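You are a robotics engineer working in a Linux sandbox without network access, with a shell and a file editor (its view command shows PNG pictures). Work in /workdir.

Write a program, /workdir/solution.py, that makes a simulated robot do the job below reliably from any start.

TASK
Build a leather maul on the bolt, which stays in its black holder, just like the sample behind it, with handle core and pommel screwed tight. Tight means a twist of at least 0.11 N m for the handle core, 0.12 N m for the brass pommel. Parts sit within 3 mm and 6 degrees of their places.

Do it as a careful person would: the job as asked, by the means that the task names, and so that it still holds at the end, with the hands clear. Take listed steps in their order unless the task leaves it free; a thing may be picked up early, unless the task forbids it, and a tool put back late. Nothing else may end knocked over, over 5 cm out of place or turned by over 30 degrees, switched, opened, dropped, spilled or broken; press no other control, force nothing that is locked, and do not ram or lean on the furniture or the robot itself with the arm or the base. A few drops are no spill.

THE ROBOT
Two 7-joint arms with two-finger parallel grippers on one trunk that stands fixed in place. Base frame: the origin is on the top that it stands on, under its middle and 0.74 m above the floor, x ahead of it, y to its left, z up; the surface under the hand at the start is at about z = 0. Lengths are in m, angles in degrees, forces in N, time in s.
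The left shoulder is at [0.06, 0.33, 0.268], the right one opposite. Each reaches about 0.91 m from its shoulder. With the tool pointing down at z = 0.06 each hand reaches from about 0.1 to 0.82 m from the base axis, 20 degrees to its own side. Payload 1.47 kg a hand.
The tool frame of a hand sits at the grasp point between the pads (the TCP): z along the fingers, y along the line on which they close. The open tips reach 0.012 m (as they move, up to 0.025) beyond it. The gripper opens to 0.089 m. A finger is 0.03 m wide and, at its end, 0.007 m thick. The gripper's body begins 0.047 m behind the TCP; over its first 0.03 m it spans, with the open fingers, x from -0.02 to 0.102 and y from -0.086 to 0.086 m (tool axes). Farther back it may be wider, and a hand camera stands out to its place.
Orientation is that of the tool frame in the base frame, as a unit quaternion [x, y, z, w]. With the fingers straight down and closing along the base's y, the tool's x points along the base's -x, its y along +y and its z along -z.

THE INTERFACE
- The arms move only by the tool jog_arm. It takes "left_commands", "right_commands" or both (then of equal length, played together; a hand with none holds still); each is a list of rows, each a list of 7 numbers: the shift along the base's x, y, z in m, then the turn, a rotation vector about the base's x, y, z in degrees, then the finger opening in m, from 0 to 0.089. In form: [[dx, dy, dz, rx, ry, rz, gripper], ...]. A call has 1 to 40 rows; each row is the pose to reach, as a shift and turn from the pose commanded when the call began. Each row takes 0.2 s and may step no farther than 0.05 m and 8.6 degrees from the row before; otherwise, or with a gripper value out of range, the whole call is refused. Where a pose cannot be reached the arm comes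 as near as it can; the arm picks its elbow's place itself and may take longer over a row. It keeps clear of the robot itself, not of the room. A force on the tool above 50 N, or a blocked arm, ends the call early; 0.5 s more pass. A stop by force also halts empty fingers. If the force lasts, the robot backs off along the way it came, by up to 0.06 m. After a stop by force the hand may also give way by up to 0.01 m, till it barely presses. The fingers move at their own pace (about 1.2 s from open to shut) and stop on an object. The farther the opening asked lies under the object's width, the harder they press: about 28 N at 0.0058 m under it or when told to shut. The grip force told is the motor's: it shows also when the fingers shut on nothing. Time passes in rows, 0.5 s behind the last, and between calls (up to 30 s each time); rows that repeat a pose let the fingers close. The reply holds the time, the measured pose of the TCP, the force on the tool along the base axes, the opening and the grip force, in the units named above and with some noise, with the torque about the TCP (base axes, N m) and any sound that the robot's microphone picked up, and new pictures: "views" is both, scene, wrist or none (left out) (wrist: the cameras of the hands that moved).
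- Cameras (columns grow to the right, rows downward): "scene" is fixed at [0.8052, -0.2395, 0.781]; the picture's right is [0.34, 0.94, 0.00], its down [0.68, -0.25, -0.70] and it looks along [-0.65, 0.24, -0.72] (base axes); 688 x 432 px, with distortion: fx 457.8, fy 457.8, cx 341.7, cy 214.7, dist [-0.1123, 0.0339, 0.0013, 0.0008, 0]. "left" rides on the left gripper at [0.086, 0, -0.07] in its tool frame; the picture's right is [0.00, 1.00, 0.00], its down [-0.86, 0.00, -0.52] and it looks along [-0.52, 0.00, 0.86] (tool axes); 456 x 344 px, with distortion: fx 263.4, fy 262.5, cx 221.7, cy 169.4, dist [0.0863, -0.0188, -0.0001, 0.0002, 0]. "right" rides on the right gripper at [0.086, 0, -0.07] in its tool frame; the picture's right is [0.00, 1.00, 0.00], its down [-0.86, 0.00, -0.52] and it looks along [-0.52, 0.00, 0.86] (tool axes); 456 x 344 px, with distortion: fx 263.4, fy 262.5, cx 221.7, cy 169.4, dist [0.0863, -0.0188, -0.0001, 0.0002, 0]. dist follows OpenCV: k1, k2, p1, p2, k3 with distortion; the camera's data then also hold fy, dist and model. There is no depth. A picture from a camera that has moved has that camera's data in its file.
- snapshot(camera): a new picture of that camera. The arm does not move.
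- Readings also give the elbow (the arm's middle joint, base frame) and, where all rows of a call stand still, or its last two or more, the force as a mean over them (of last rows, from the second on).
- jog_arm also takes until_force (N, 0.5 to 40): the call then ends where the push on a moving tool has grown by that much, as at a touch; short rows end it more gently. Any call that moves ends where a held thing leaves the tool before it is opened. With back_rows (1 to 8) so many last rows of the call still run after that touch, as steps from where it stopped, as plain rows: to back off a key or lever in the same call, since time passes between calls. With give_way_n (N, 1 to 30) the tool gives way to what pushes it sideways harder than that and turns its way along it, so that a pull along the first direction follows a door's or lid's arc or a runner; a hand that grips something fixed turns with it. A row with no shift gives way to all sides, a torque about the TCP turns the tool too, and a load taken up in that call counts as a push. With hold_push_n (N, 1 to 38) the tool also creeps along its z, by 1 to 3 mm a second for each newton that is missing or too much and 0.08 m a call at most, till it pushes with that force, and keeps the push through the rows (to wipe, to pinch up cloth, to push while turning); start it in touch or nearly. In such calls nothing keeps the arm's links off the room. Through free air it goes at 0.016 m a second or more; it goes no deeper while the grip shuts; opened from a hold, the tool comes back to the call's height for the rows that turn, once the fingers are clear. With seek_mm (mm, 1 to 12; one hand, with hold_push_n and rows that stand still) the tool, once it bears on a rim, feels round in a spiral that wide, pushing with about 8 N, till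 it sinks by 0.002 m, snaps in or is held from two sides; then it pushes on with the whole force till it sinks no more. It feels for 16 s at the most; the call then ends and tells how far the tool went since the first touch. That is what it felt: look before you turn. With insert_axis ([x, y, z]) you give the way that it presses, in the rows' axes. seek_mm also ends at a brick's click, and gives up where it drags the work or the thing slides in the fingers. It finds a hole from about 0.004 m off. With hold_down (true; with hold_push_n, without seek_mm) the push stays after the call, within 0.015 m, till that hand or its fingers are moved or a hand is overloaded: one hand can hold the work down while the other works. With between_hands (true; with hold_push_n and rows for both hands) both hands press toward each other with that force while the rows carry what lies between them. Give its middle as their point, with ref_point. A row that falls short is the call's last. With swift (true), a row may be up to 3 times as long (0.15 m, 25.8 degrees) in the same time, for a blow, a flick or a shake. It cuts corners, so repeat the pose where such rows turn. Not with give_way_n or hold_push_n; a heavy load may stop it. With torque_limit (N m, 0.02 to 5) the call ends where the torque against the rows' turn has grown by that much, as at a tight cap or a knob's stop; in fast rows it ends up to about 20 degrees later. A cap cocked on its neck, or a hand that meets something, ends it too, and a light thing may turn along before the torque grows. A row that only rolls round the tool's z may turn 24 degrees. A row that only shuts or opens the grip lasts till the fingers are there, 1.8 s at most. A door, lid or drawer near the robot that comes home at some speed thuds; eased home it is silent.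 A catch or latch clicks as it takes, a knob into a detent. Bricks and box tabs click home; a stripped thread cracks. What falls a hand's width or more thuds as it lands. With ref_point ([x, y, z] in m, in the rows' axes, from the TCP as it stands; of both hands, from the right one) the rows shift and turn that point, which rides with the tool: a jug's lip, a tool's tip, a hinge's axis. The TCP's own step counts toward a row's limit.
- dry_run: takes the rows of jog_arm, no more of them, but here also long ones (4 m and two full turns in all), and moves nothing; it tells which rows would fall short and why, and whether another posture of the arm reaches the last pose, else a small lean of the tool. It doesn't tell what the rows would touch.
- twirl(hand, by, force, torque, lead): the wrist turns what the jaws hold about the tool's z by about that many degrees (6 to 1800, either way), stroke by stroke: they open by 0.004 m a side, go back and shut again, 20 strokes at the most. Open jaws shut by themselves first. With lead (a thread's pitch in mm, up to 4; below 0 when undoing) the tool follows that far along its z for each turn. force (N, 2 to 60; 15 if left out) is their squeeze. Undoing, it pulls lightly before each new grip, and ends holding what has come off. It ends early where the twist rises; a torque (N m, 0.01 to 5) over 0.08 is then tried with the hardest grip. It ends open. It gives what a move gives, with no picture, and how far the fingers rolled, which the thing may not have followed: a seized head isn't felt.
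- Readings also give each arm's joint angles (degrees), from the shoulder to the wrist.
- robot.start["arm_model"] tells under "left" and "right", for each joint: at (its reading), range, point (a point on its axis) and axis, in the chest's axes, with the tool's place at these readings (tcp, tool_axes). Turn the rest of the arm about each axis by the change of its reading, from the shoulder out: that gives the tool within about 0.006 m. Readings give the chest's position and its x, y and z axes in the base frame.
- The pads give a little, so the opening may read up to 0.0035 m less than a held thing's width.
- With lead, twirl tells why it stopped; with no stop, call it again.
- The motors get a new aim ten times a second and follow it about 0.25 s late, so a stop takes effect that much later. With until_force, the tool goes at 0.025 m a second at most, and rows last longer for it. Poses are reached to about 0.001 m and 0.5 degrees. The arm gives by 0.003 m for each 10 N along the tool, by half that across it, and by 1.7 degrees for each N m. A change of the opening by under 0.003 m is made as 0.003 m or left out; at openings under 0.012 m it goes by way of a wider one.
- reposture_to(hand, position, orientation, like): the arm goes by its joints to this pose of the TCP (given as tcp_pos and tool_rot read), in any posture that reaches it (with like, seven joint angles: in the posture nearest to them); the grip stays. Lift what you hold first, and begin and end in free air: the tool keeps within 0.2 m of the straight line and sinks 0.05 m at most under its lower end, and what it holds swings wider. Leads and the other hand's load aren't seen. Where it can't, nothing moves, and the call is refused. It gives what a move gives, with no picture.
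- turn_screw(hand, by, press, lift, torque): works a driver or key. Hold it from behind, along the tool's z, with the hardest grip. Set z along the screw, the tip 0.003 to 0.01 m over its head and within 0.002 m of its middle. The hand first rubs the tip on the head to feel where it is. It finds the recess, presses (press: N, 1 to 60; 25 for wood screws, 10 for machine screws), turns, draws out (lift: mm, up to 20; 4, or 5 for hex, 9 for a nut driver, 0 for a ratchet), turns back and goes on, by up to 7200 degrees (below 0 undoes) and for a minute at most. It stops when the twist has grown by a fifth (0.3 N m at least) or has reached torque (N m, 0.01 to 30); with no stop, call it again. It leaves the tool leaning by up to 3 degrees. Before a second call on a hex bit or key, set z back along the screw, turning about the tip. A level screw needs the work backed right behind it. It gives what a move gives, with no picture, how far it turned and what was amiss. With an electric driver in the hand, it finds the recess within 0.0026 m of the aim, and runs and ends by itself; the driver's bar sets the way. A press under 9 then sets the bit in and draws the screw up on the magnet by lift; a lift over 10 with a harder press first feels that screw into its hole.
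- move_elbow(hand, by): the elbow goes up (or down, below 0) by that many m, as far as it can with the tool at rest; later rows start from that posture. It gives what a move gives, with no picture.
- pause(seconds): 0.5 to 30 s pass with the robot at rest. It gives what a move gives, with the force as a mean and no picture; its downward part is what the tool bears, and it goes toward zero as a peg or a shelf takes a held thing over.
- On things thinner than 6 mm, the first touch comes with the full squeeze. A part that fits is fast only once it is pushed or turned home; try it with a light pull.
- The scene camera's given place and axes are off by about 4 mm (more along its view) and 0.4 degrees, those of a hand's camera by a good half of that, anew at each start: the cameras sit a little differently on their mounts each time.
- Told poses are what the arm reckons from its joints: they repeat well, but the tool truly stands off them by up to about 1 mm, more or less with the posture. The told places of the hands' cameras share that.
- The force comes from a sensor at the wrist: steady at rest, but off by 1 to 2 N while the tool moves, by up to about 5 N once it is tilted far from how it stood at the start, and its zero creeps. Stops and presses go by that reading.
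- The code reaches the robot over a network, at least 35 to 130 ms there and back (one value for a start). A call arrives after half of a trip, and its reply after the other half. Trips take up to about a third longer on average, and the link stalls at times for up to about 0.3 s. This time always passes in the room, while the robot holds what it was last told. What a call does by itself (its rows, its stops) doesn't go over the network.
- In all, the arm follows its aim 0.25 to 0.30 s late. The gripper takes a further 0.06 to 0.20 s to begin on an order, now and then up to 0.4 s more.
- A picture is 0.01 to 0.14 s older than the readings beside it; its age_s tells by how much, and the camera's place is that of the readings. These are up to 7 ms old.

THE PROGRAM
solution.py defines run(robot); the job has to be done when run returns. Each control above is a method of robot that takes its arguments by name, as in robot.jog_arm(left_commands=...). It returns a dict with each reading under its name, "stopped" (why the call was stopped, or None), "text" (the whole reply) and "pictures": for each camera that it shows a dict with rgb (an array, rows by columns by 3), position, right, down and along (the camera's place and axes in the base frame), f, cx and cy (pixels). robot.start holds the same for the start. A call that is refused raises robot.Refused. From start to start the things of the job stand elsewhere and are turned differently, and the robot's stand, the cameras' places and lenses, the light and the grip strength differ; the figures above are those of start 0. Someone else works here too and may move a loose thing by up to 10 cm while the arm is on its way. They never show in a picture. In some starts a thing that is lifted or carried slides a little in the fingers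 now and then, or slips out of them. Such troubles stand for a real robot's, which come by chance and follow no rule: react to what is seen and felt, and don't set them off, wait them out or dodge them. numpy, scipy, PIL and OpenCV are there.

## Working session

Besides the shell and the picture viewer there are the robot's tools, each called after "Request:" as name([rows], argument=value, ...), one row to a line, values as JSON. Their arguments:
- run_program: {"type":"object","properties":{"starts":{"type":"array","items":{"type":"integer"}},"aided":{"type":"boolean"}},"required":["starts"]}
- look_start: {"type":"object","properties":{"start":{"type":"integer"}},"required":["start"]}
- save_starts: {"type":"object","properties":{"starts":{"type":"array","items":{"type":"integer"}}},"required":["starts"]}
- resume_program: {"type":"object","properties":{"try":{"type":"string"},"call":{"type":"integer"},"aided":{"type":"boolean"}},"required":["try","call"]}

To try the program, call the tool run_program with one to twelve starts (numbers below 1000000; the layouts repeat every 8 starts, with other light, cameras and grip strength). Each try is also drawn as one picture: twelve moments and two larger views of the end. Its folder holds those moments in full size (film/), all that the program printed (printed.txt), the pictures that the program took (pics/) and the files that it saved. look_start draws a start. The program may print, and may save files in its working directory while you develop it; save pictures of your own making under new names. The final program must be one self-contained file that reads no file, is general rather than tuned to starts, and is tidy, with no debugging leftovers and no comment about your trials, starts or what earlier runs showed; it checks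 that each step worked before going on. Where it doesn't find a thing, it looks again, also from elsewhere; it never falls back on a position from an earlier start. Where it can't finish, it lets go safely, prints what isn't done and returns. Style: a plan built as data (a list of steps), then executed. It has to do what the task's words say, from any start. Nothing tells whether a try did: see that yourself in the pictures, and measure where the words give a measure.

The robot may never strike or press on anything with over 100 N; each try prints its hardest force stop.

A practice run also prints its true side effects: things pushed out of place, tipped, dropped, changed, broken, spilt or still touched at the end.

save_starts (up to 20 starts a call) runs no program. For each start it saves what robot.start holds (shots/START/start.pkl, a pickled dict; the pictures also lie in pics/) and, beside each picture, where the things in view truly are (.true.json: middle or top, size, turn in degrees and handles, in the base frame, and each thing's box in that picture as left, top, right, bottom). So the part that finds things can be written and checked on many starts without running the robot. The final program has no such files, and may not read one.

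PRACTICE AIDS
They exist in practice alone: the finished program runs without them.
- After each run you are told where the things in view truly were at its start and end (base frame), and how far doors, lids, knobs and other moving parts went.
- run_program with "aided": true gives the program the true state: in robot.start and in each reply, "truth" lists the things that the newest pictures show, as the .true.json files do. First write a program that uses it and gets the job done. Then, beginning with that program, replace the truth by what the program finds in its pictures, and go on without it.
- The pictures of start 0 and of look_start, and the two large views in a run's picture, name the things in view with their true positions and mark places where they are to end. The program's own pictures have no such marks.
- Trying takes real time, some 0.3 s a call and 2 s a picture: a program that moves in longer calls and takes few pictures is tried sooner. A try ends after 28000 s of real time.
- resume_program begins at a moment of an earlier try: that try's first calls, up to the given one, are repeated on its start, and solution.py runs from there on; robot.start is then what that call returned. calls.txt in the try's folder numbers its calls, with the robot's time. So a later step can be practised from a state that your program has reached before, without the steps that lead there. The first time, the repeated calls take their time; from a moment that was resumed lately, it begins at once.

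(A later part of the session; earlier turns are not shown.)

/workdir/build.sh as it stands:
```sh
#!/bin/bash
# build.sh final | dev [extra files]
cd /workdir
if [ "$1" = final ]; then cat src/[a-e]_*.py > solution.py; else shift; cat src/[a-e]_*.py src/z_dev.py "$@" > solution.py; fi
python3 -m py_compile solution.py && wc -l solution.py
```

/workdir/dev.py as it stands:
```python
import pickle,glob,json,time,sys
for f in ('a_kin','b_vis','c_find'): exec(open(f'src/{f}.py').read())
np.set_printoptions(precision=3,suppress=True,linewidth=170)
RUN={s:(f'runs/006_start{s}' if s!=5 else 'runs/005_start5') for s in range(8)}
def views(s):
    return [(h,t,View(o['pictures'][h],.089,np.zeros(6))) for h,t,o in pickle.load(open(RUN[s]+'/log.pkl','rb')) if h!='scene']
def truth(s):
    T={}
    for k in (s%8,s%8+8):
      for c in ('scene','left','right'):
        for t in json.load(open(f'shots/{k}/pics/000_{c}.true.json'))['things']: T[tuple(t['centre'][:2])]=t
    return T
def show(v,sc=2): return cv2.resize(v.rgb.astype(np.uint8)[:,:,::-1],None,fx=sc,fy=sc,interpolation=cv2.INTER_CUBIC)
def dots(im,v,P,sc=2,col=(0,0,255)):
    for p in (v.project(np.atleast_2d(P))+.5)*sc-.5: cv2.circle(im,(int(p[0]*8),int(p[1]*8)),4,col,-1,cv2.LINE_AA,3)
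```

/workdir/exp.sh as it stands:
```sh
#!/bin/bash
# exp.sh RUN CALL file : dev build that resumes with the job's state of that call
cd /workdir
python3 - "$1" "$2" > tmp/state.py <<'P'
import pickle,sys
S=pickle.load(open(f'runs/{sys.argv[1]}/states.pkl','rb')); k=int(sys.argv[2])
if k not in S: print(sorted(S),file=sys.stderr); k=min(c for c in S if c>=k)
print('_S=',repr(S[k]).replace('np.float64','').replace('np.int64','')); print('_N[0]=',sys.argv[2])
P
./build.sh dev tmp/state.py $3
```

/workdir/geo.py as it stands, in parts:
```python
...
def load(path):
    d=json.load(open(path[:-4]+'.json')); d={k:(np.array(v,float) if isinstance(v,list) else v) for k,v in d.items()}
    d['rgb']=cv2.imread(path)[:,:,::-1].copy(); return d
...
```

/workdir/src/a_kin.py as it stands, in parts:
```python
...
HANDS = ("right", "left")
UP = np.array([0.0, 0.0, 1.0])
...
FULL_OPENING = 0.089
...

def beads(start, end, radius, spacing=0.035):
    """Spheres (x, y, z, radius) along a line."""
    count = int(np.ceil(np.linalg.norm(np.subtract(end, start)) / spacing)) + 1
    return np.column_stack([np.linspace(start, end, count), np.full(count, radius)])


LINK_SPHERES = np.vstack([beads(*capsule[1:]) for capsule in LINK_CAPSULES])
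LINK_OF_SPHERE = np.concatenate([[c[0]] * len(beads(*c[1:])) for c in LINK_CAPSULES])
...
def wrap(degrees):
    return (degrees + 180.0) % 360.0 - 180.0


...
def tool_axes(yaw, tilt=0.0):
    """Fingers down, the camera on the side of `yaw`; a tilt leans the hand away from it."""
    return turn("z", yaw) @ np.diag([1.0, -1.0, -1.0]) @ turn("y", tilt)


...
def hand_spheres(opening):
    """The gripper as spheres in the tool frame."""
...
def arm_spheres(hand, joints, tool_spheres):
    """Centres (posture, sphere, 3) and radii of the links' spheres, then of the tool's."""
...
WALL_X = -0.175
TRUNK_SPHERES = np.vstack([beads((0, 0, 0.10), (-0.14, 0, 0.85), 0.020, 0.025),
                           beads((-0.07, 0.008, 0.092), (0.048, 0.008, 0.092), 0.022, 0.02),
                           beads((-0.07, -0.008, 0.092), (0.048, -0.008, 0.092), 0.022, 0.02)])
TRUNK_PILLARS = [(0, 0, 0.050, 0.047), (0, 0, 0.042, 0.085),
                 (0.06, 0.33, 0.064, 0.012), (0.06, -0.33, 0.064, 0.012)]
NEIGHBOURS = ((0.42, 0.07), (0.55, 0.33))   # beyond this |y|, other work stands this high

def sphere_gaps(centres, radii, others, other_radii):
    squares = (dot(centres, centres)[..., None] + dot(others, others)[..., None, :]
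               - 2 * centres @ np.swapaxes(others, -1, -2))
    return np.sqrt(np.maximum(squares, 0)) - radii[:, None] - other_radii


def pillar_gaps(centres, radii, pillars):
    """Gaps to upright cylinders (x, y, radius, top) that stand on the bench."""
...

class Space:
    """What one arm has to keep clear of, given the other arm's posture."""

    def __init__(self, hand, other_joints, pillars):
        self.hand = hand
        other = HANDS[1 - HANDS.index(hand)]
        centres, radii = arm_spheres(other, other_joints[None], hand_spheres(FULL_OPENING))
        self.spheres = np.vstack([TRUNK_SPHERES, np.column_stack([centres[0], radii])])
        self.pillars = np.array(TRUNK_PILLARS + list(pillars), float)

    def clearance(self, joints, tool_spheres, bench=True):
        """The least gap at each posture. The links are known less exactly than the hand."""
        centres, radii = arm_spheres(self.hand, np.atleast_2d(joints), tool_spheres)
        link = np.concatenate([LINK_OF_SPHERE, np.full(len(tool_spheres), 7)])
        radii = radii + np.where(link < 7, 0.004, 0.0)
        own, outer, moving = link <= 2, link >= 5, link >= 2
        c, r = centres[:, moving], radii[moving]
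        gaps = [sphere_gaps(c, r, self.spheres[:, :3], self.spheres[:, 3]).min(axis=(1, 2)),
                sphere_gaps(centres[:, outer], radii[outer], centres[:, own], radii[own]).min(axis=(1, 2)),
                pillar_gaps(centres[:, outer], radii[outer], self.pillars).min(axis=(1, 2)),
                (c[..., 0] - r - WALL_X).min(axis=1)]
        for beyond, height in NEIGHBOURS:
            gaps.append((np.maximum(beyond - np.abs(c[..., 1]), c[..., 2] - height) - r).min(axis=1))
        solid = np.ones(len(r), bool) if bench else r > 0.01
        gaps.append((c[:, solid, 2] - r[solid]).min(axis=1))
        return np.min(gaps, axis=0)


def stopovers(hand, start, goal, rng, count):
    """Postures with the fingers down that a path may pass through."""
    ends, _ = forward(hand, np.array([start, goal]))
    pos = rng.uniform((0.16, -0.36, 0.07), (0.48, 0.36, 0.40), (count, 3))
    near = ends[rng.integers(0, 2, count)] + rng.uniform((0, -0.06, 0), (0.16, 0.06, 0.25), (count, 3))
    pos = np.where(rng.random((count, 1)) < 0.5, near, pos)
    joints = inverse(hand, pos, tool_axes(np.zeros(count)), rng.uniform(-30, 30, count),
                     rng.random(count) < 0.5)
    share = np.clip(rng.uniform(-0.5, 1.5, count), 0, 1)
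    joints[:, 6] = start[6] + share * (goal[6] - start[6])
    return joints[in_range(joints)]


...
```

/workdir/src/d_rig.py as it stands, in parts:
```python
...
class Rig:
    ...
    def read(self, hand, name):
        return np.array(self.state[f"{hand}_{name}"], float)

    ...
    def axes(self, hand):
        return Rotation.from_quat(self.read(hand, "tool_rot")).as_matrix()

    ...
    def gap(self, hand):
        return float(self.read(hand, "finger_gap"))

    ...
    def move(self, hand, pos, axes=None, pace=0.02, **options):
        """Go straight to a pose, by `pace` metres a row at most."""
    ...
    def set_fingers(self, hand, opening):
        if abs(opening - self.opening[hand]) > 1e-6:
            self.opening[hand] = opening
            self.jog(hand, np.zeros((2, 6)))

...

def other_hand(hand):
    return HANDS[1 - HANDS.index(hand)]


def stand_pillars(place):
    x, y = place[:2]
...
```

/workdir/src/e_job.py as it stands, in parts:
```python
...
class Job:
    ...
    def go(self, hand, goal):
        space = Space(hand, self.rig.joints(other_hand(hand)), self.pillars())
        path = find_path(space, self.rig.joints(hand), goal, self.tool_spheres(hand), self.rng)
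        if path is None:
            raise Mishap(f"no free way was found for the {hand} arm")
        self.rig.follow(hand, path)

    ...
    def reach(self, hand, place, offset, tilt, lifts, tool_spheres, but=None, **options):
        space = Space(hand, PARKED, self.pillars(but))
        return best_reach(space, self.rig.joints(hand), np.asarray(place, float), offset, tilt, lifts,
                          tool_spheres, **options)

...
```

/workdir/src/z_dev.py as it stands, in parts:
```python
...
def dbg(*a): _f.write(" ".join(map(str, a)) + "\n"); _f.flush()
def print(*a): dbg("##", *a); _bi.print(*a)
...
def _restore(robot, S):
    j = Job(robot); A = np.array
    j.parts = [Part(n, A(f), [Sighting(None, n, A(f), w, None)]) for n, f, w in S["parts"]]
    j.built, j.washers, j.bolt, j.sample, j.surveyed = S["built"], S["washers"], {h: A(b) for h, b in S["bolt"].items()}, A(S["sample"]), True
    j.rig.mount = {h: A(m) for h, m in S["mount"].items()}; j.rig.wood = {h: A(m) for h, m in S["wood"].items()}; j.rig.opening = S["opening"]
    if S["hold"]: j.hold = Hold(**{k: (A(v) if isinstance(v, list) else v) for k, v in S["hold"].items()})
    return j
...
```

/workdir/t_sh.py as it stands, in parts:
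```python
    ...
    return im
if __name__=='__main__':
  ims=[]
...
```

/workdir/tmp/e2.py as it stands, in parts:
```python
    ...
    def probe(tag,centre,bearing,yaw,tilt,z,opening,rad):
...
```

Request:
resume_program(try="runs/009_start0", call=372)

```text
start 0: the program ran to its end; ended at 665 s after 83 calls; force stops 0; side effects: none; picture: runs/012_start0/film.png
truly, at the start (base frame, m): wide brass plate middle [0.24, -0.314, 0.004], turned 92.0 degrees; largest rawhide disc middle [0.234, -0.114, 0.007], turned 112.0 degrees; large rawhide disc middle [0.138, -0.096, 0.007], turned 60.0 degrees; middling rawhide disc middle [0.106, -0.215, 0.007], turned 57.0 degrees; small rawhide disc middle [0.336, -0.086, 0.007], turned 126.0 degrees; smallest rawhide disc middle [0.208, -0.199, 0.007], turned 72.0 degrees; steel spacer middle [0.351, -0.321, 0.004], turned 129.0 degrees; leather washer middle [0.101, 0.114, 0.005], turned 100.0 degrees; leather washer middle [0.356, 0.021, 0.005], turned 120.0 degrees; leather washer middle [0.119, 0.179, 0.005], turned 95.0 degrees; leather washer middle [0.333, 0.329, 0.005], turned 92.0 degrees; leather washer middle [0.242, 0.103, 0.005], turned 126.0 degrees; leather washer middle [0.15, 0.245, 0.005], turned 68.0 degrees; leather washer middle [0.373, 0.211, 0.005], turned 88.0 degrees; leather washer middle [0.33, 0.275, 0.005], turned 105.0 degrees; leather washer middle [0.253, 0.242, 0.005], turned 110.0 degrees
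truly, at the end (base frame, m): wide brass plate middle [0.225, 0.0, 0.026], turned 97.0 degrees; largest rawhide disc middle [0.225, 0.001, 0.037], turned 119.0 degrees; large rawhide disc middle [0.225, 0.001, 0.051], turned 76.0 degrees; middling rawhide disc middle [0.225, 0.001, 0.065], turned 74.0 degrees; small rawhide disc middle [0.225, 0.001, 0.079], turned 114.0 degrees; smallest rawhide disc middle [0.225, 0.001, 0.093], turned 78.0 degrees; steel spacer middle [0.225, 0.0, 0.104], turned 122.0 degrees; leather washer middle [0.101, 0.114, 0.005], turned 100.0 degrees; leather washer middle [0.225, 0.0, 0.134], turned 133.0 degrees; leather washer middle [0.225, 0.0, 0.144], turned 72.0 degrees; leather washer middle [0.333, 0.329, 0.005], turned 92.0 degrees; leather washer middle [0.242, 0.103, 0.005], turned 126.0 degrees; leather washer middle [0.15, 0.245, 0.005], turned 68.0 degrees; leather washer middle [0.225, 0.0, 0.163], turned 87.0 degrees; leather washer middle [0.33, 0.275, 0.005], turned 105.0 degrees; leather washer middle [0.225, 0.0, 0.153], turned 102.0 degrees
```

```bash
cd /workdir && cat runs/012_start0/dbg.txt | cut -c1-170
```

```text
333 636.2 jog_a r [150.5 244.6  78.4] [ 80  31   2 100  -1  49   2] F [-0.8  0.3  0.2] T [ -3. -10.   0.] g 44.0 {n: 2, d: [0.0, 0.0, 30.0, 0.0, 0.0, 0.0, 44.0]} 
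334 638.2 jog_a r [180.3 214.  199.1] [76 18  2 99 -1 63 -2] F [-0.5  0.1  0.3] T [-1. -6. -1.] g 44.0 {n: 7, d: [30.0, -30.3, 120.2, 0.0, 0.0, 0.0, 44.0]} 
335 640.3 repos r [212.7 186.7 260.8] [72 12  2 96  0 71 57] F [-0.3  0.2 -0.1] T [-2. -3.  0.] g 44.0 {dq: 0} 
336 642.3 repos r [240.4 149.5 320.2] [ 72   6  -3  94   0  79 114] F [-0.2  0.  -0.2] T [ 1. -2.  0.] g 44.0 {dq: 2} 
L -45 -45 0 0.026 0.044 d0 113 d 119  extra 6 28 the arm would meet the robot's body
L -45 -45 0 0.026 0.07 d0 113 d 119  extra 6 28 the arm would meet the robot's body
L -45 -45 0 0.07 0.044 d0 113 d 119  extra 6 28 the arm would meet the robot's body
L -45 -45 0 0.14 0.044 d0 113 d 129  extra 16 23 the arm would meet the other arm
L -45 -45 20 0.026 0.044 d0 153 d 215  extra 62 0 the arm would meet the other arm
L -45 -45 -20 0.026 0.044 d0 76 d 88  extra 12 25 the arm would meet the robot's body
L -45 -45 40 0.026 0.044 d0 183 d 245  extra 62 -1 the arm would meet the other arm
T 0 -45 0 0.026 0.044 d0 89 d 85  extra -4 33 the arm would meet the robot's body
T 0 -45 0 0.08 0.044 d0 89 d None None None
T 0 -45 0 0.16 0.044 d0 89 d None None None
T 0 -45 20 0.026 0.044 d0 127 d None None None
T 0 -45 -20 0.026 0.044 d0 76 d 80  extra 4 29 the arm would meet the robot's body
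337 645.4 repos r [240.3 149.7 319.9] [69  6  0 94  0 79 69] F [-0.8  0.5  0. ] T [ -7. -11.   0.] g 44.0 {dq: 0} 
L -45 0 0 0.026 0.044 d0 94 d 122  extra 28 17 the arm would meet the robot's body
L -45 0 0 0.026 0.07 d0 94 d 122  extra 28 17 the arm would meet the robot's body
L -45 0 0 0.07 0.044 d0 94 d 112  extra 18 22 the arm would meet the other arm
L -45 0 0 0.14 0.044 d0 94 d 116  extra 22 20 the arm would meet the other arm
L -45 0 20 0.026 0.044 d0 133 d 149  extra 16 23 the arm would meet the other arm
L -45 0 -20 0.026 0.044 d0 81 d 107  extra 26 18 the arm would meet the robot's body
L -45 0 40 0.026 0.044 d0 149 d 161  extra 12 25 the arm would meet the robot's body
T 0 0 0 0.026 0.044 d0 108 d None None None
T 0 0 0 0.08 0.044 d0 108 d None None None
T 0 0 0 0.16 0.044 d0 108 d None None None
T 0 0 20 0.026 0.044 d0 148 d None None None
T 0 0 -20 0.026 0.044 d0 71 d 61  extra -10 36 the arm would meet the robot's body
338 648.7 repos r [240.  149.8 319.8] [66  6  4 94  0 79 25] F [-0.5  0.2  0. ] T [-3. -6.  0.] g 44.0 {dq: 3} 
L -45 45 0 0.026 0.044 d0 120 d 146  extra 26 18 the arm would meet the robot's body
L -45 45 0 0.026 0.07 d0 128 d 146  extra 18 22 the arm would meet the robot's body
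L -45 45 0 0.07 0.044 d0 120 d 134  extra 14 24 the arm would meet the robot's body
L -45 45 0 0.14 0.044 d0 120 d 136  extra 16 23 the arm would meet the other arm
L -45 45 20 0.026 0.044 d0 117 d 143  extra 26 18 the arm would meet the robot's body
L -45 45 -20 0.026 0.044 d0 117 d 147  extra 30 16 the arm would meet the robot's body
L -45 45 40 0.026 0.044 d0 108 d 134  extra 26 18 the arm would meet the robot's body
T 0 45 0 0.026 0.044 d0 89 d 83  extra -6 34 the arm would meet the robot's body
T 0 45 0 0.08 0.044 d0 89 d None None None
T 0 45 0 0.16 0.044 d0 89 d None None None
T 0 45 20 0.026 0.044 d0 127 d None None None
T 0 45 -20 0.026 0.044 d0 76 d 80  extra 4 29 the arm would meet the robot's body
339 651.8 repos r [239.7 150.1 319.8] [ 63   6   7  94  -1  79 -20] F [-0.4  0.4 -0.1] T [-4. -5. -1.] g 44.0 {dq: 6} 
L -45 90 0 0.026 0.044 d0 93 d 127  extra 34 14 the arm would meet the robot's body
L -45 90 0 0.026 0.07 d0 93 d 127  extra 34 14 the arm would meet the robot's body
L -45 90 0 0.07 0.044 d0 93 d 115  extra 22 20 the arm would meet the other arm
L -45 90 0 0.14 0.044 d0 93 d 119  extra 26 18 the arm would meet the other arm
L -45 90 20 0.026 0.044 d0 96 d 114  extra 18 22 the arm would meet the robot's body
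L -45 90 -20 0.026 0.044 d0 133 d 149  extra 16 23 the arm would meet the other arm
L -45 90 40 0.026 0.044 d0 84 d 102  extra 18 22 the arm would meet the robot's body
T 0 90 0 0.026 0.044 d0 115 d None None None
T 0 90 0 0.08 0.044 d0 115 d None None None
T 0 90 0 0.16 0.044 d0 115 d None None None
T 0 90 20 0.026 0.044 d0 111 d 99  extra -12 37 the arm would meet the robot's body
T 0 90 -20 0.026 0.044 d0 111 d 99  extra -12 37 the arm would meet the robot's body
340 654.8 repos r [240.2 149.8 319.8] [ 60   7  10  94  -1  79 -65] F [-0.6  0.2  0. ] T [-2. -8.  0.] g 44.0 {dq: 9} 
L -45 135 0 0.026 0.044 d0 156 d 172  extra 16 23 the arm would meet the robot's body
L -45 135 0 0.026 0.07 d0 156 d 172  extra 16 23 the arm would meet the robot's body
L -45 135 0 0.07 0.044 d0 156 d 172  extra 16 23 the arm would meet the robot's body
L -45 135 0 0.14 0.044 d0 156 d 164  extra 8 27 the arm would meet the other arm
L -45 135 20 0.026 0.044 d0 126 d 136  extra 10 26 the arm would meet the robot's body
L -45 135 -20 0.026 0.044 d0 175 d 207  extra 32 15 the arm would meet the robot's body
L -45 135 40 0.026 0.044 d0 89 d 95  extra 6 28 the arm would meet the robot's body
T 0 135 0 0.026 0.044 d0 88 d 84  extra -4 33 the arm would meet the robot's body
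T 0 135 0 0.08 0.044 d0 88 d None None None
T 0 135 0 0.16 0.044 d0 88 d None None None
T 0 135 20 0.026 0.044 d0 90 d 80  extra -10 36 the arm would meet the robot's body
T 0 135 -20 0.026 0.044 d0 127 d None None None
341 658.6 repos r [240.2 149.9 319.6] [62  6  8 94 -1 79 10] F [-0.3  0.2  0.2] T [-2. -3. -1.] g 44.0 {dq: 1} 
342 660.9 repos r [240.2 149.9 319.4] [64  6  6 94 -1 79 85] F [-0.4  0.6  0.2] T [-8. -5.  0.] g 44.0 {dq: 2} 
343 663.2 repos r [240.1 149.9 320.1] [ 66   7   4  94  -1  80 160] F [-0.6  0.4  0. ] T [-5. -8.  0.] g 44.0 {dq: 4} 
L -45 -90 0 0.026 0.044 d0 94 d 114  extra 20 21 the arm would meet the other arm
L -45 -90 0 0.026 0.07 d0 94 d 114  extra 20 21 the arm would meet the other arm
L -45 -90 0 0.07 0.044 d0 94 d 112  extra 18 22 the arm would meet the other arm
L -45 -90 0 0.14 0.044 d0 94 d 118  extra 24 19 the arm would meet the other arm
L -45 -90 20 0.026 0.044 d0 133 d 153  extra 20 21 the arm would meet the other arm
L -45 -90 -20 0.026 0.044 d0 81 d 101  extra 20 21 the arm would meet the robot's body
L -45 -90 40 0.026 0.044 d0 149 d 211  extra 62 -1 the arm is stretched
T 0 -90 0 0.026 0.044 d0 115 d None None None
T 0 -90 0 0.08 0.044 d0 115 d None None None
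T 0 -90 0 0.16 0.044 d0 115 d None None None
T 0 -90 20 0.026 0.044 d0 111 d 99  extra -12 37 the arm would meet the robot's body
T 0 -90 -20 0.026 0.044 d0 111 d 99  extra -12 37 the arm would meet the robot's body
end real 124
```

```bash
cd /workdir && cat > tmp/c2.py <<'E'
import numpy as np, sys, pickle
exec(open('src/a_kin.py').read())
np.set_printoptions(precision=3,suppress=True,linewidth=200)
P=pickle.load(open('runs/012_start0/probe.pkl','rb'))
L=np.array([83.5, 0.4, -113.8, 90.3, 0.5, 89.7, -0.3])
c2,r2=arm_spheres('left',L[None],hand_spheres(0.089)); c2=c2[0]
n=len(LINK_SPHERES)
for p in P:
    if p['d'] is None or p['k']<=0: continue
    d=np.array([np.cos(np.radians(p['bearing'])),np.sin(np.radians(p['bearing'])),0])
    pos=np.array([*p['centre'],p['z']])+(p['d']+0.001)*d; ax=tool_axes(p['yaw'],p['tilt'])
    ts=hand_spheres(0.089)
    ts=np.vstack([ts,beads((0,0,-0.15),(0,0,-0.2375),0.04)])
    c=ts[:,:3]@ax.T+pos; r=ts[:,3]
    rho=np.hypot(*(c[:,:2]-p['centre']).T)
    if p['tag']=='L':
        cone=np.where(c[:,2]<0.155,rho-np.interp(c[:,2],[0.008,0.155],[0.063,0.046])-r,1)
        g=sphere_gaps(c,r,c2[3:],r2[3:]); i,k=np.unravel_index(np.argmin(g),g.shape)
        print(p['yaw'],p['tilt'],p['z'],p['why'][-9:],'cone %.0f'%(cone.min()*1e3),ts[np.argmin(cone)],'z %.0f'%(c[np.argmin(cone),2]*1e3),'| arm %.0f'%(g.min()*1e3),ts[i],c2[3+k])
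    else:
        g=pillar_gaps(c,r,np.array(TRUNK_PILLARS[:2]));i,k=np.unravel_index(np.argmin(g),g.shape)
        print('T',p['yaw'],p['tilt'],'%.0f'%(g.min()*1e3),ts[i],c[i],k)
E
python3 tmp/c2.py
```

```text
-45 0 0.026 ot's body cone 5 [-0.041  0.    -0.1    0.025] z 126 | arm 7 [-0.041  0.    -0.125  0.025] [0.06  0.33  0.158]
-45 0 0.026 ot's body cone 5 [-0.041  0.    -0.1    0.025] z 126 | arm 7 [-0.041  0.    -0.125  0.025] [0.06  0.33  0.158]
-45 0 0.07 ot's body cone 50 [ 0.     0.    -0.067  0.022] z 137 | arm 4 [-0.041  0.    -0.125  0.025] [0.06  0.33  0.188]
-45 0 0.14 other arm cone 75 [-0.011  0.048  0.008  0.004] z 132 | arm 12 [-0.041  0.    -0.125  0.025] [0.063 0.33  0.268]
-45 -20 0.026 ot's body cone 11 [-0.041  0.    -0.1    0.025] z 134 | arm 16 [-0.041  0.    -0.1    0.025] [0.06  0.33  0.158]
T -45 0 -5 [-0.008  0.051 -0.02   0.009] [ 0.044 -0.031  0.046] 0
T -45 -20 -9 [-0.011  0.048  0.008  0.004] [ 0.037 -0.024  0.022] 0
0 0 0.026 ot's body cone 19 [-0.008 -0.051 -0.02   0.009] z 46 | arm 27 [-0.041  0.    -0.125  0.025] [0.06  0.33  0.158]
0 0 0.026 ot's body cone 19 [-0.008 -0.051 -0.02   0.009] z 46 | arm 27 [-0.041  0.    -0.125  0.025] [0.06  0.33  0.158]
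0 0 0.07 other arm cone 15 [-0.011 -0.048  0.008  0.004] z 62 | arm 14 [-0.041  0.    -0.125  0.025] [0.06  0.33  0.188]
0 0 0.14 other arm cone 27 [-0.011 -0.048  0.008  0.004] z 132 | arm 17 [-0.041  0.    -0.125  0.025] [0.063 0.33  0.268]
0 20 0.026 other arm cone 22 [ 0.    -0.074 -0.069  0.013] z 91 | arm 14 [ 0.    -0.044 -0.168  0.015] [0.06  0.33  0.188]
0 -20 0.026 ot's body cone 4 [-0.011 -0.048  0.008  0.004] z 22 | arm 36 [-0.041  0.    -0.1    0.025] [0.06  0.33  0.158]
0 40 0.026 ot's body cone 10 [ 0.    -0.044 -0.168  0.015] z 155 | arm 9 [ 0.    -0.044 -0.168  0.015] [0.06  0.33  0.158]
T 0 -20 14 [-0.011  0.048  0.008  0.004] [ 0.048 -0.048  0.022] 0
45 0 0.026 ot's body cone 7 [ 0.    -0.074 -0.069  0.013] z 95 | arm 36 [ 0.    -0.074 -0.069  0.013] [0.06  0.33  0.158]
45 0 0.026 ot's body cone 7 [ 0.    -0.074 -0.069  0.013] z 95 | arm 36 [ 0.    -0.074 -0.069  0.013] [0.06  0.33  0.158]
45 0 0.07 ot's body cone -0 [ 0.    -0.074 -0.069  0.013] z 139 | arm 3 [ 0.    -0.074 -0.069  0.013] [0.06  0.33  0.158]
45 0 0.14 other arm cone 34 [-0.009 -0.049 -0.004  0.007] z 144 | arm -1 [ 0.    -0.074 -0.069  0.013] [0.061 0.33  0.215]
45 20 0.026 ot's body cone 7 [ 0.    -0.074 -0.069  0.013] z 91 | arm 39 [ 0.    -0.074 -0.069  0.013] [0.06  0.33  0.158]
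45 -20 0.026 ot's body cone 11 [ 0.    -0.074 -0.069  0.013] z 91 | arm 42 [ 0.    -0.074 -0.069  0.013] [0.06  0.33  0.158]
45 40 0.026 ot's body cone 4 [ 0.    -0.069 -0.048  0.013] z 63 | arm 49 [ 0.    -0.074 -0.069  0.013] [0.06  0.33  0.158]
T 45 0 -7 [-0.008 -0.051 -0.02   0.009] [0.042 0.031 0.046] 0
T 45 -20 -9 [-0.011 -0.048  0.008  0.004] [0.037 0.024 0.022] 0
90 0 0.026 ot's body cone 16 [ 0.087  0.    -0.072  0.022] z 98 | arm 35 [ 0.    -0.012 -0.13   0.038] [0.06  0.33  0.158]
90 0 0.026 ot's body cone 16 [ 0.087  0.    -0.072  0.022] z 98 | arm 35 [ 0.    -0.012 -0.13   0.038] [0.06  0.33  0.158]
90 0 0.07 other arm cone 13 [ 0.087  0.    -0.072  0.022] z 142 | arm 15 [ 0.087  0.    -0.072  0.022] [0.06  0.33  0.158]
90 0 0.14 other arm cone 29 [ 0.009 -0.049 -0.004  0.007] z 144 | arm 12 [ 0.087  0.    -0.072  0.022] [0.061 0.33  0.215]
90 20 0.026 ot's body cone 10 [ 0.011 -0.048  0.008  0.004] z 22 | arm 23 [ 0.087  0.    -0.072  0.022] [0.06  0.33  0.158]
90 -20 0.026 other arm cone 22 [ 0.    -0.074 -0.069  0.013] z 91 | arm 14 [ 0.    -0.044 -0.168  0.015] [0.06  0.33  0.188]
90 40 0.026 ot's body cone -1 [ 0.011 -0.048  0.008  0.004] z 27 | arm 23 [ 0.087  0.    -0.072  0.022] [0.06  0.33  0.158]
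T 90 20 -19 [ 0.    -0.069 -0.048  0.013] [ 0.031 -0.016  0.071] 1
T 90 -20 -19 [ 0.    -0.069 -0.048  0.013] [0.031 0.016 0.071] 1
135 0 0.026 ot's body cone 11 [ 0.087  0.    -0.072  0.022] z 98 | arm 36 [ 0.087  0.    -0.072  0.022] [0.06  0.33  0.158]
135 0 0.026 ot's body cone 11 [ 0.087  0.    -0.072  0.022] z 98 | arm 36 [ 0.087  0.    -0.072  0.022] [0.06  0.33  0.158]
135 0 0.07 ot's body cone 16 [ 0.087  0.    -0.072  0.022] z 142 | arm 18 [ 0.087  0.    -0.072  0.022] [0.06  0.33  0.158]
135 0 0.14 other arm cone 108 [ 0.011 -0.048  0.008  0.004] z 132 | arm 5 [ 0.087  0.    -0.072  0.022] [0.061 0.33  0.215]
135 20 0.026 ot's body cone 8 [ 0.087  0.    -0.072  0.022] z 123 | arm 18 [ 0.087  0.    -0.072  0.022] [0.06  0.33  0.158]
135 -20 0.026 ot's body cone 23 [ 0.087  0.    -0.072  0.022] z 64 | arm 36 [ 0.     0.    -0.237  0.04 ] [0.062 0.33  0.241]
135 40 0.026 ot's body cone 6 [ 0.087  0.    -0.072  0.022] z 137 | arm 9 [ 0.087  0.    -0.072  0.022] [0.06  0.33  0.158]
T 135 0 -6 [ 0.008 -0.051 -0.02   0.009] [ 0.043 -0.031  0.046] 0
T 135 20 -9 [ 0.011 -0.048  0.008  0.004] [ 0.037 -0.024  0.022] 0
-90 0 0.026 other arm cone 12 [-0.011  0.048  0.008  0.004] z 18 | arm 19 [-0.041  0.    -0.125  0.025] [0.06  0.33  0.158]
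-90 0 0.026 other arm cone 12 [-0.011  0.048  0.008  0.004] z 18 | arm 19 [-0.041  0.    -0.125  0.025] [0.06  0.33  0.158]
-90 0 0.07 other arm cone 15 [-0.011  0.048  0.008  0.004] z 62 | arm 14 [-0.041  0.    -0.125  0.025] [0.06  0.33  0.188]
-90 0 0.14 other arm cone 28 [-0.009  0.049 -0.004  0.007] z 144 | arm 17 [-0.041  0.    -0.125  0.025] [0.063 0.33  0.268]
-90 20 0.026 other arm cone 25 [ 0.     0.074 -0.069  0.013] z 91 | arm 18 [ 0.     0.044 -0.168  0.015] [0.06  0.33  0.188]
-90 -20 0.026 ot's body cone -2 [-0.011  0.048  0.008  0.004] z 22 | arm 30 [-0.041  0.    -0.1    0.025] [0.06  0.33  0.158]
T -90 20 -19 [ 0.     0.069 -0.048  0.013] [0.031 0.016 0.071] 1
T -90 -20 -19 [ 0.     0.069 -0.048  0.013] [ 0.031 -0.016  0.071] 1
```

```bash
cd /workdir && cat fake.py t_p.py; nproc; free -g | head -2; grep -n "twirl\|hold_push" runs/008_start0/dbg.txt | cut -c1-330; sed -n 1,200p runs/008_start0/dbg.txt | cut -c1-250 | head -30
```

```text
# kinematics-only stand-in to test planning offline
exec(open('dev.py').read()); exec(open('src/d_rig.py').read()); exec(open('src/e_job.py').read())
class Fake:
    class Refused(Exception): pass
    def __init__(s,start):
        s.start=pickle.load(open(f'shots/{start}/start.pkl','rb')); s.st=dict(s.start); s.n=0
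    def setq(s,h,q):
        p,R=forward(h,np.array(q)); s.st.update({h+'_joint angles':list(q),h+'_tcp_pos':p[0],h+'_tool_rot':Rotation.from_matrix(R[0]).as_quat(),'stopped':None}); return s.st
    def reposture_to(s,hand,position,orientation,like): s.n+=1; return s.setq(hand,like)
    def jog_arm(s,**k):
        h='left' if 'left_commands' in k else 'right'; s.st[h+'_finger_gap']=k[h+'_commands'][-1][-1]; return s.st
exec(open('fake.py').read())
for s in map(int,sys.argv[1:]):
    V,P=pickle.load(open(f'tmp/Q{s}.pkl','rb'))
    F=Fake(s); j=Job(F); j.rig.look=lambda h:1; t0=time.time()
    H=find_holder([v for h,t,v in V])
    for h in HANDS:
        r=[j.look_from(h,np.array(p)*[1,-MIRROR[h][1],1]) for p in LOOKOUTS]
        if h=='right': r.append(j.look_from(h,(0.24,.13,.27),tilt=-25.)); j.sample=np.array([H[0]-.22,.13,.123])
        r+=[j.look_from(h,H+[.02,0,.2],y) for y in (80.,0.,-80.)]
        j.bolt[h]=H+UP*.1185
        if not all(r): print('look fail',h,r)
    print(s,'survey moves',F.n,'%.1f'%(time.time()-t0))
    P=[p for p in P if p.weight>0.6 and p.foot[0]>-0.05]
    for p in P:
        if p.name==POMMEL and p.foot[1]<0: p.name=CORE
    j.parts=P; j.surveyed=True; out=[]
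    for name in [*HEAD,CORE]+[k+' washer' for k in 'black tan brown brown red tan red brown brown tan black'.split()]+[POMMEL]:
        t0=time.time(); n0=F.n
        try:
            part,r=j.plan_grasp(j.choose(name)); t1=time.time()
            j.rig.set_fingers(r.hand,width_of(part.shape)+PLAY); j.travel(r.hand,r.postures[2])
            j.parts.remove(part); j.hold=Hold(r.hand,name,r.tilt,hold_offset(part.shape,r.tilt),tool_axes(0.,float(r.tilt)).T@UP); j.rig.set_fingers(r.hand,width_of(part.shape))
            if r.tilt:
                j.set_down(); part,r2=j.plan_grasp(j.parts[:1]); j.travel(r2.hand,r2.postures[2]); j.parts.remove(part); j.hold=Hold(r2.hand,name,0,hold_offset(part.shape,0),-UP)
                out.append('[->%d,%d t%d c%d]'%(*part.foot[:2]*1000,r2.tilt,r2.clearance*1000))
            j.over_rod(0); j.hold=None
            out.append('%s:%s t%d c%d m%d %.0f+%.0fs;'%(name[:5],r.hand[0],r.tilt,r.clearance*1000,F.n-n0,t1-t0,time.time()-t1))
        except Failed as e: out.append('FAIL %s %s;'%(name,e)); j.hold=None
        j.built.append(name)
    print(' '.join(out))
2
               total        used        free      shared  buff/cache   available
Mem:               3           0           3           0           0           3
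1:202 306.1 jog_a l [226.9  -1.3 210.3] [ 61 -18   2 138   1  60  22] F [-0.7 -0.1  3. ] T [-7. -1.  0.] g 14.1 {hold_push_n: 5, n: 4, d: [0.0, 0.0, 0.0, 0.0, 0.0, 0.0, 6.0]} 
2:203 308.4 jog_a l [227.1  -0.7 209.5] [  79  -19  -15  138   -5   59 -132] F [-0.9 -0.1  3. ] T [3. 3. 0.] g 14.1 {hold_push_n: 5, torque_limit: 0.1, n: 8, d: [0.0, 0.0, 0.0, 0.0, 0.0, -160.0, 6.0]} 
4:204 310.0 jog_a l [226.7  -1.6 207.7] [ 144  -55  -64  135  -48   80 -177] F [-1.6  1.2  8.9] T [14. 10.  1.] g 14.1 {hold_push_n: 5, torque_limit: 0.1, n: 4, d: [0.0, 0.0, 0.0, 0.0, 0.0, -80.0, 6.0]} 
8:207 371.2 twirl l [225.1  -0.2 202.6] [ 92 -20 -27 139 -10  59 -28] F [-0.5 -0.6 -0.4] T [ 8. -7. -1.] g 22.1 {by: 720, force: 15, torque: 0.16, lead: 1.5} 
33:208 418.1 twirl l [225.9   0.5 199.5] [  99  -21  -34  139  -13   59 -118] F [-0.5 -0.8 -0.2] T [11. -7.  0.] g 22.1 {by: 720, force: 15, torque: 0.16, lead: 1.5} the twist at the wrist rose to the torque asked for
202 306.1 jog_a l [226.9  -1.3 210.3] [ 61 -18   2 138   1  60  22] F [-0.7 -0.1  3. ] T [-7. -1.  0.] g 14.1 {hold_push_n: 5, n: 4, d: [0.0, 0.0, 0.0, 0.0, 0.0, 0.0, 6.0]} 
203 308.4 jog_a l [227.1  -0.7 209.5] [  79  -19  -15  138   -5   59 -132] F [-0.9 -0.1  3. ] T [3. 3. 0.] g 14.1 {hold_push_n: 5, torque_limit: 0.1, n: 8, d: [0.0, 0.0, 0.0, 0.0, 0.0, -160.0, 6.0]} 
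     > left joints allow a turn about the tool's z of: [90.0, -320.0]
204 310.0 jog_a l [226.7  -1.6 207.7] [ 144  -55  -64  135  -48   80 -177] F [-1.6  1.2  8.9] T [14. 10.  1.] g 14.1 {hold_push_n: 5, torque_limit: 0.1, n: 4, d: [0.0, 0.0, 0.0, 0.0, 0.0, -80.0, 6.0]} 
     > left joints allow a turn about the tool's z of: [10.0, -360.0]
205 311.1 pause r [ 468.7 -565.1  391.4] [  85    0 -114   90    0   90    0] F [-0.7  0.  -0.3] T [  0. -10.  -1.] g 88.8 {seconds: 0.5} 
206 snap left
207 371.2 twirl l [225.1  -0.2 202.6] [ 92 -20 -27 139 -10  59 -28] F [-0.5 -0.6 -0.4] T [ 8. -7. -1.] g 22.1 {by: 720, force: 15, torque: 0.16, lead: 1.5} 
     > fingers rolled: 720.0 | strokes: 6
time_s: 371.2
left_tcp_pos: [0.2251, -0.0002, 0.2026]
left_tool_rot: [-0.643, 0.766, -0.002, -0.001]
left_wrist_force: [-0.5, -0.6, -0.4]
left_mean force: [-0.54, -0.46, -0.41]
left_ft_torque: [0.08, -0.07, -0.01]
left_finger_gap: 0.0221
left_gripper_force: 0.1
left_joint angles: [91.9, -20.1, -26.6, 139.3, -10.3, 58.9, -28.0]
left_elbow: [0.0849, 0.386, 0.559]
right_tcp_pos: [0.4687, -0.5651, 0.3914]
right_tool_rot: [0.966, -0.258, -0.001, -0.001]
right_wrist_force: [-0.6, 0.3, 0.2]
right_mean force: [-0.67, 0.27, 0.12]
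right_ft_torque: [-0.04, -0.07, 0.0]
right_finger_gap: 0.0888
right_gripper_force: 0.0
right_joint angles: [84.4, -0.3, -114.2, 89.9, -0.2, 90.0, 0.1]
right_elbow: [0.105, -0.3568, 0.561]
chest position: [0.0001, -0.0001, 0.268]
chest axes: [[1.0, 0.0, 0.0], [0.0, 1.0, 0.0], [0.0, 0.0, 1.0]]
```

```bash
cd /workdir && python3 - <<'E'
import re
p='src/a_kin.py'; s=open(p).read()
old=s[s.index('class Space:'):s.index('def stopovers')]
new='''class Space:
    """What one arm has to keep clear of, given the other arm's posture."""

    def __init__(self, hand, other_joints, pillars):
        self.hand = hand
        centres, radii = arm_spheres(other_hand(hand), other_joints[None], OPEN_HAND)
        self.body = np.vstack([BASE_SPHERES, np.column_stack([centres[0], radii])])
        self.pillars = np.array(TRUNK_PILLARS + list(pillars), float)

    def clearance(self, joints, tool_spheres, bench=True):
        """The least gap at each posture. The links are known less exactly than the hand."""
        centres, radii = arm_spheres(self.hand, np.atleast_2d(joints), np.vstack([tool_spheres, OPEN_HAND]))
        link = np.concatenate([LINK_OF_SPHERE, np.full(len(tool_spheres), 7), np.full(len(OPEN_HAND), 8)])
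        radii = radii + np.where(link < 7, 0.004, 0.0)
        guarded = radii + np.where(link == 7, 0.0, GUARD)
        own, far, outer, moving = link <= 2, link >= 5, (link >= 5) & (link < 8), (link >= 2) & (link < 8)
        c, r = centres[:, moving], radii[moving]
        gaps = [sphere_gaps(centres[:, ~own], guarded[~own], self.body[:, :3], self.body[:, 3]),
                sphere_gaps(centres[:, far], guarded[far], centres[:, own], LINK_SPHERES[LINK_OF_SPHERE <= 2, 3]),
                sphere_gaps(c, r, TRUNK_SPHERES[:, :3], TRUNK_SPHERES[:, 3]),
                pillar_gaps(centres[:, outer], radii[outer], self.pillars),
                c[..., 0] - r - WALL_X]
        for beyond, height in NEIGHBOURS:
            gaps.append(np.maximum(beyond - np.abs(c[..., 1]), c[..., 2] - height) - r)
        solid = np.ones(len(r), bool) if bench else r > 0.01
        gaps.append(c[:, solid, 2] - r[solid])
        return np.min([gap.reshape(len(c), -1).min(axis=1, initial=1.0) if len(c) else [] for gap in gaps], axis=0)


'''
s=s.replace(old,new)
s=s.replace('''NEIGHBOURS = (''','''BASE_SPHERES = np.array([(0.06, y, z, 0.064 - 0.115 * z)
                         for y in (-0.33, 0.33) for z in np.linspace(0.008, 0.155, 7)])
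OPEN_HAND = hand_spheres(FULL_OPENING)
GUARD = 0.012   # the robot keeps its links, and its hands as if open, this far from itself
NEIGHBOURS = (''')
s=s.replace('''def beads(''','''def other_hand(hand):
    return HANDS[1 - HANDS.index(hand)]


def beads(''',1)
open(p,'w').write(s)
p='src/d_rig.py'; s=open(p).read()
s=s.replace('''def other_hand(hand):
    return HANDS[1 - HANDS.index(hand)]


''','')
open(p,'w').write(s)
E
sed -i 's/p.weight>0.6/p.weight>0.45/' t_p.py
(python3 t_p.py 0 1 2 3 > tmp/p1.txt 2>&1 &  python3 t_p.py 4 5 6 7 > tmp/p2.txt 2>&1; wait); cat tmp/p1.txt tmp/p2.txt | tr ';' '\n' | grep -v " t0 c20 \| t0 c1[0-9] " | tr '\n' ';'
```

```text
0 survey moves 33 3.1; [->180,-120 t0 c20] 50 mm:l t-10 c20 m8 1+1s; [->400,-120 t0 c20] brass:r t-10 c7 m13 7+1s;;1 survey moves 31 1.9; [->160,-120 t0 c20] 50 mm:l t-20 c11 m9 4+1s; [->400,-120 t0 c20] tan w:r t-10 c11 m14 2+2s;;2 survey moves 31 2.3; [->400,-50 t0 c20] 54 mm:r t40 c12 m18 8+2s; brown:l t0 c4 m4 34+0s; FAIL brass pommel the brass pommel is out of reach;;3 survey moves 32 1.8; [->400,-60 t0 c20] 54 mm:r t-20 c13 m17 3+1s; [->400,-60 t0 c20] 50 mm:l t-10 c19 m16 1+1s; [->400,-120 t0 c20] brown:l t50 c8 m11 12+1s; [->400,-120 t0 c20] brass:l t50 c5 m25 6+2s;;4 survey moves 31 3.3;[->400,39 t0 c20] brass:l t-10 c13 m9 1+1s; [->400,-120 t0 c20] tan w:r t-10 c15 m7 2+0s; [->400,-120 t0 c20] brass:r t50 c16 m10 4+0s;;5 survey moves 29 1.6; [->150,-120 t0 c20] tan w:l t-10 c11 m16 3+2s; [->150,-120 t0 c20] brass:r t-20 c12 m19 2+3s;;6 survey moves 31 2.2; [->400,-120 t0 c20] tan w:r t-20 c14 m10 3+1s;;7 survey moves 29 2.3; FAIL 50 mm rawhide disc the 50 mm rawhide disc is out of reach; [->150,-120 t0 c20] brass:r t-20 c5 m21 9+3s;;
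```

```bash
cd /workdir && cat > tmp/e2.py <<'E'
import re
def _experiment(robot):
    j=_restore(robot,_S); rig=j.rig; h='right'
    rig.move(h, rig.pos(h)+0.03*UP); rig.move(h, rig.pos(h)+np.array([0.03,-0.03,0.12]))
    out=[]
    def probe(tag,centre,bearing,yaw,tilt,z,opening,rad):
        d=np.array([np.cos(np.radians(bearing)),np.sin(np.radians(bearing)),0])
        ax=tool_axes(yaw,tilt); ts=hand_spheres(opening); c=ts[:,:3]@ax.T
        ds=np.arange(0.30,0.0,-0.001)
        gap=[(np.hypot(*(c+k*d)[:,:2].T)-ts[:,3]-np.interp(c[:,2]+z,[0.008,0.155],[0.063,0.047])).min() for k in ds]
        d0=ds[np.argmax(np.array(gap)<0)]
        ds=d0+0.046-0.0015*np.arange(38)
        rv=Rotation.from_matrix(ax@rig.axes(h).T).as_rotvec(degrees=True)
        P=np.array([*centre,z])+ds[:,None]*d-rig.pos(h)
        rows=[[*((P[0]+0.02*d)*[1,1,0.5]),*rv,opening]]+[[*p,*rv,opening] for p in P]
        t=robot.dry_run(right_commands=np.array(rows).tolist())['text']
        m=re.search(r"\(row (\d+): ([^;]*);",t)
        k=int(m.group(1))-2 if m else None
        out.append(dict(tag=tag,centre=centre,bearing=bearing,yaw=yaw,tilt=tilt,z=z,opening=opening,d0=d0,d=None if k is None else ds[max(k,0)],k=k,why=m and m.group(2),text=t))
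        dbg(tag,bearing,yaw,tilt,z,opening,'d0 %.0f'%(d0*1e3),'d',None if k is None else '%.0f  extra %.0f'%(ds[max(k,0)]*1e3,(ds[max(k,0)]-d0)*1e3),k,m and m.group(2))
        _pk.dump(out,open('probe.pkl','wb'))
    r=j.reach(h,(0.22,0.15,0.30),np.zeros(3),0,(0.,0.),hand_spheres(0.044),yaws=[45]); j.go(h,r.postures[0])
    for op in (0.089,0.01,0.046):
        rig.set_fingers(h,op)
        for yaw,tilt in ((45,0),(45,30),(0,-20),(90,40),(0,0)): probe('O',(0.06,0.33),-45,yaw,tilt,0.026,op,0)
    for b in (-130,-115,-100,-85,-70,-55,-40,-25,-10):
        probe('B',(0.06,0.33),b,b+180,40,0.02,0.046,0)
        probe('B',(0.06,0.33),b,b+90,0,0.026,0.046,0)
    rng=np.random.default_rng(1)
    for i in range(260):
        b=int(rng.uniform(-105,-25)); rel=int(rng.uniform(-180,180)); tilt=int(rng.uniform(0,50))*(1 if abs(rel)>90 else -1)
        if tilt<-25: tilt+=25
        if not -100<wrap(b+rel-45)+45<190: continue
        probe('R',(0.06,0.33),b,b+rel,tilt,round(rng.uniform(0.015,0.04) if i%3 else rng.uniform(0.05,0.16),3),0.046,0)
E
./exp.sh 009_start0 332 tmp/e2.py 2>/dev/null
```

```text
1405 solution.py
```

Request:
resume_program(try="runs/009_start0", call=372)

```text
start 0: the program ran to its end; ended at 673 s after 250 calls; force stops 0; side effects: none; picture: runs/013_start0/film.png
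truly, at the start (base frame, m): wide brass plate middle [0.24, -0.314, 0.004], turned 92.0 degrees; largest rawhide disc middle [0.234, -0.114, 0.007], turned 112.0 degrees; large rawhide disc middle [0.138, -0.096, 0.007], turned 60.0 degrees; middling rawhide disc middle [0.106, -0.215, 0.007], turned 57.0 degrees; small rawhide disc middle [0.336, -0.086, 0.007], turned 126.0 degrees; smallest rawhide disc middle [0.208, -0.199, 0.007], turned 72.0 degrees; steel spacer middle [0.351, -0.321, 0.004], turned 129.0 degrees; leather washer middle [0.101, 0.114, 0.005], turned 100.0 degrees; leather washer middle [0.356, 0.021, 0.005], turned 120.0 degrees; leather washer middle [0.119, 0.179, 0.005], turned 95.0 degrees; leather washer middle [0.333, 0.329, 0.005], turned 92.0 degrees; leather washer middle [0.242, 0.103, 0.005], turned 126.0 degrees; leather washer middle [0.15, 0.245, 0.005], turned 68.0 degrees; leather washer middle [0.373, 0.211, 0.005], turned 88.0 degrees; leather washer middle [0.33, 0.275, 0.005], turned 105.0 degrees; leather washer middle [0.253, 0.242, 0.005], turned 110.0 degrees
truly, at the end (base frame, m): wide brass plate middle [0.225, 0.0, 0.026], turned 97.0 degrees; largest rawhide disc middle [0.225, 0.001, 0.037], turned 119.0 degrees; large rawhide disc middle [0.225, 0.001, 0.051], turned 76.0 degrees; middling rawhide disc middle [0.225, 0.001, 0.065], turned 74.0 degrees; small rawhide disc middle [0.225, 0.001, 0.079], turned 114.0 degrees; smallest rawhide disc middle [0.225, 0.001, 0.093], turned 78.0 degrees; steel spacer middle [0.225, 0.0, 0.104], turned 122.0 degrees; leather washer middle [0.101, 0.114, 0.005], turned 100.0 degrees; leather washer middle [0.225, 0.0, 0.134], turned 133.0 degrees; leather washer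 middle [0.225, 0.0, 0.144], turned 72.0 degrees; leather washer middle [0.333, 0.329, 0.005], turned 92.0 degrees; leather washer middle [0.242, 0.103, 0.005], turned 126.0 degrees; leather washer middle [0.15, 0.245, 0.005], turned 68.0 degrees; leather washer middle [0.225, 0.0, 0.163], turned 87.0 degrees; leather washer middle [0.33, 0.275, 0.005], turned 105.0 degrees; leather washer middle [0.225, 0.0, 0.153], turned 102.0 degrees
```

```bash
cd /workdir && grep "^[OB] " runs/013_start0/dbg.txt | sed 's/the arm would meet//' | cut -c1-90; grep "^R " runs/013_start0/dbg.txt | awk '{print $NF}' | sort | uniq -c; tail -1 runs/013_start0/dbg.txt
```

```text
O -45 45 0 0.026 0.089 d0 140 d 160  extra 20 17  the robot's body
O -45 45 30 0.026 0.089 d0 133 d 149  extra 16 20  the robot's body
O -45 0 -20 0.026 0.089 d0 104 d 120  extra 16 20  the robot's body
O -45 90 40 0.026 0.089 d0 104 d 109  extra 5 27  the robot's body
O -45 0 0 0.026 0.089 d0 102 d 127  extra 25 14  the robot's body
O -45 45 0 0.026 0.01 d0 118 d 132  extra 14 21  the robot's body
O -45 45 30 0.026 0.01 d0 115 d 128  extra 13 22  the robot's body
O -45 0 -20 0.026 0.01 d0 85 d 104  extra 19 18  the robot's body
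O -45 90 40 0.026 0.01 d0 86 d 94  extra 8 25  the robot's body
O -45 0 0 0.026 0.01 d0 98 d 121  extra 23 15  the robot's body
O -45 45 0 0.026 0.046 d0 128 d 148  extra 20 17  the robot's body
O -45 45 30 0.026 0.046 d0 123 d 140  extra 17 19  the robot's body
O -45 0 -20 0.026 0.046 d0 97 d 107  extra 10 24  the robot's body
O -45 90 40 0.026 0.046 d0 99 d 103  extra 4 28  the robot's body
O -45 0 0 0.026 0.046 d0 98 d 121  extra 23 15  the robot's body
B -130 50 40 0.02 0.046 d0 91 d 137  extra 46 -1  the robot's body
B -130 -40 0 0.026 0.046 d0 128 d 153  extra 25 14  the robot's body
B -115 65 40 0.02 0.046 d0 91 d 137  extra 46 -1  the robot's body
B -115 -25 0 0.026 0.046 d0 128 d 147  extra 19 18  the robot's body
B -100 80 40 0.02 0.046 d0 91 d 137  extra 46 0  the robot's body
B -100 -10 0 0.026 0.046 d0 128 d 139  extra 11 23  the robot's body
B -85 95 40 0.02 0.046 d0 91 d 93  extra 2 29  the robot's body
B -85 5 0 0.026 0.046 d0 128 d 136  extra 8 25  the robot's body
B -70 110 40 0.02 0.046 d0 91 d 90  extra -1 31  the robot's body
B -70 20 0 0.026 0.046 d0 128 d 141  extra 13 22  the robot's body
B -55 125 40 0.02 0.046 d0 91 d 93  extra 2 29  the robot's body
B -55 35 0 0.026 0.046 d0 128 d 145  extra 17 19  the robot's body
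B -40 140 40 0.02 0.046 d0 91 d 96  extra 5 27  the robot's body
B -40 50 0 0.026 0.046 d0 128 d 148  extra 20 17  the robot's body
B -25 155 40 0.02 0.046 d0 91 d 98  extra 7 26  the robot's body
B -25 65 0 0.026 0.046 d0 128 d 151  extra 23 15  the robot's body
B -10 170 40 0.02 0.046 d0 91 d 101  extra 10 24  the robot's body
B -10 80 0 0.026 0.046 d0 128 d 153  extra 25 14  the robot's body
     34 arm
    177 body
end real 553
```

```bash
cd /workdir && cat > tmp/c3.py <<'E'
import numpy as np, sys, pickle
exec(open('src/a_kin.py').read())
np.set_printoptions(precision=3,suppress=True,linewidth=200)
P=[dict(p,opening=0.044) for p in pickle.load(open('runs/012_start0/probe.pkl','rb')) if p['tag']=='L']+pickle.load(open('runs/013_start0/probe.pkl','rb'))
P=[p for p in P if p['d'] is not None and p['k']>0]
L=np.array([83.5, 0.4, -113.8, 90.3, 0.5, 89.7, -0.3])
c2,r2=arm_spheres('left',L[None],hand_spheres(0.089)); c2=c2[0]
rows=[]
for p in P:
    d=np.array([np.cos(np.radians(p['bearing'])),np.sin(np.radians(p['bearing'])),0])
    pos=np.array([*p['centre'],p['z']])+(p['d']+0.001)*d; ax=tool_axes(p['yaw'],p['tilt'])
    ts=hand_spheres(p['opening'])
    ts=np.vstack([ts,beads((0,0,-0.15),(0,0,-0.2375),0.04)])
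    c=ts[:,:3]@ax.T+pos; r=ts[:,3]
    g=sphere_gaps(c,r,np.vstack([BASE_SPHERES[:,:3],c2[3:]]),np.r_[BASE_SPHERES[:,3],r2[3:]]); i,k=np.unravel_index(np.argmin(g),g.shape)
    rel=c[i,:2]-p['centre']
    p.update(c=c,r=r,ts=ts)
    t=np.abs(ts[i,:3])
    kind='cam' if ts[i,0]>0.05 else 'con' if ts[i,0]<-0.03 else 'tip' if ts[i,2]>-0.025 else 'knu' if ts[i,2]>-0.07 else 'body'
    rows.append((kind,np.degrees(np.arctan2(rel[1],rel[0])),c[i,2],g.min(),p['why'][-3:],wrap(p['yaw']-p['bearing']),p['tilt']))
if __name__=='__main__':
  print(len(rows))
  import matplotlib; matplotlib.use('Agg'); import matplotlib.pyplot as plt
  f,A=plt.subplots(2,3,figsize=(15,8))
  for a,k in zip(A.ravel(),['cam','con','tip','knu','body']):
    R=[r for r in rows if r[0]==k]
    a.scatter([r[1] for r in R],[r[2] for r in R],c=[r[3]*1e3 for r in R],vmin=0,vmax=30,cmap='jet'); a.set_title(k)
    for r in R: a.text(r[1],r[2],'%.0f%s'%(r[3]*1e3,'a' if r[4]=='arm' else ''),fontsize=9)
  plt.tight_layout(); plt.savefig('tmp/c3.png',dpi=85)
E
python3 tmp/c3.py
```

```text
275Traceback (most recent call last):
  File "/workdir/tmp/c3.py", line 23, in <module>
    import matplotlib; matplotlib.use('Agg'); import matplotlib.pyplot as plt
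    ^^^^^^^^^^^^^^^^^
ModuleNotFoundError: No module named 'matplotlib'
```

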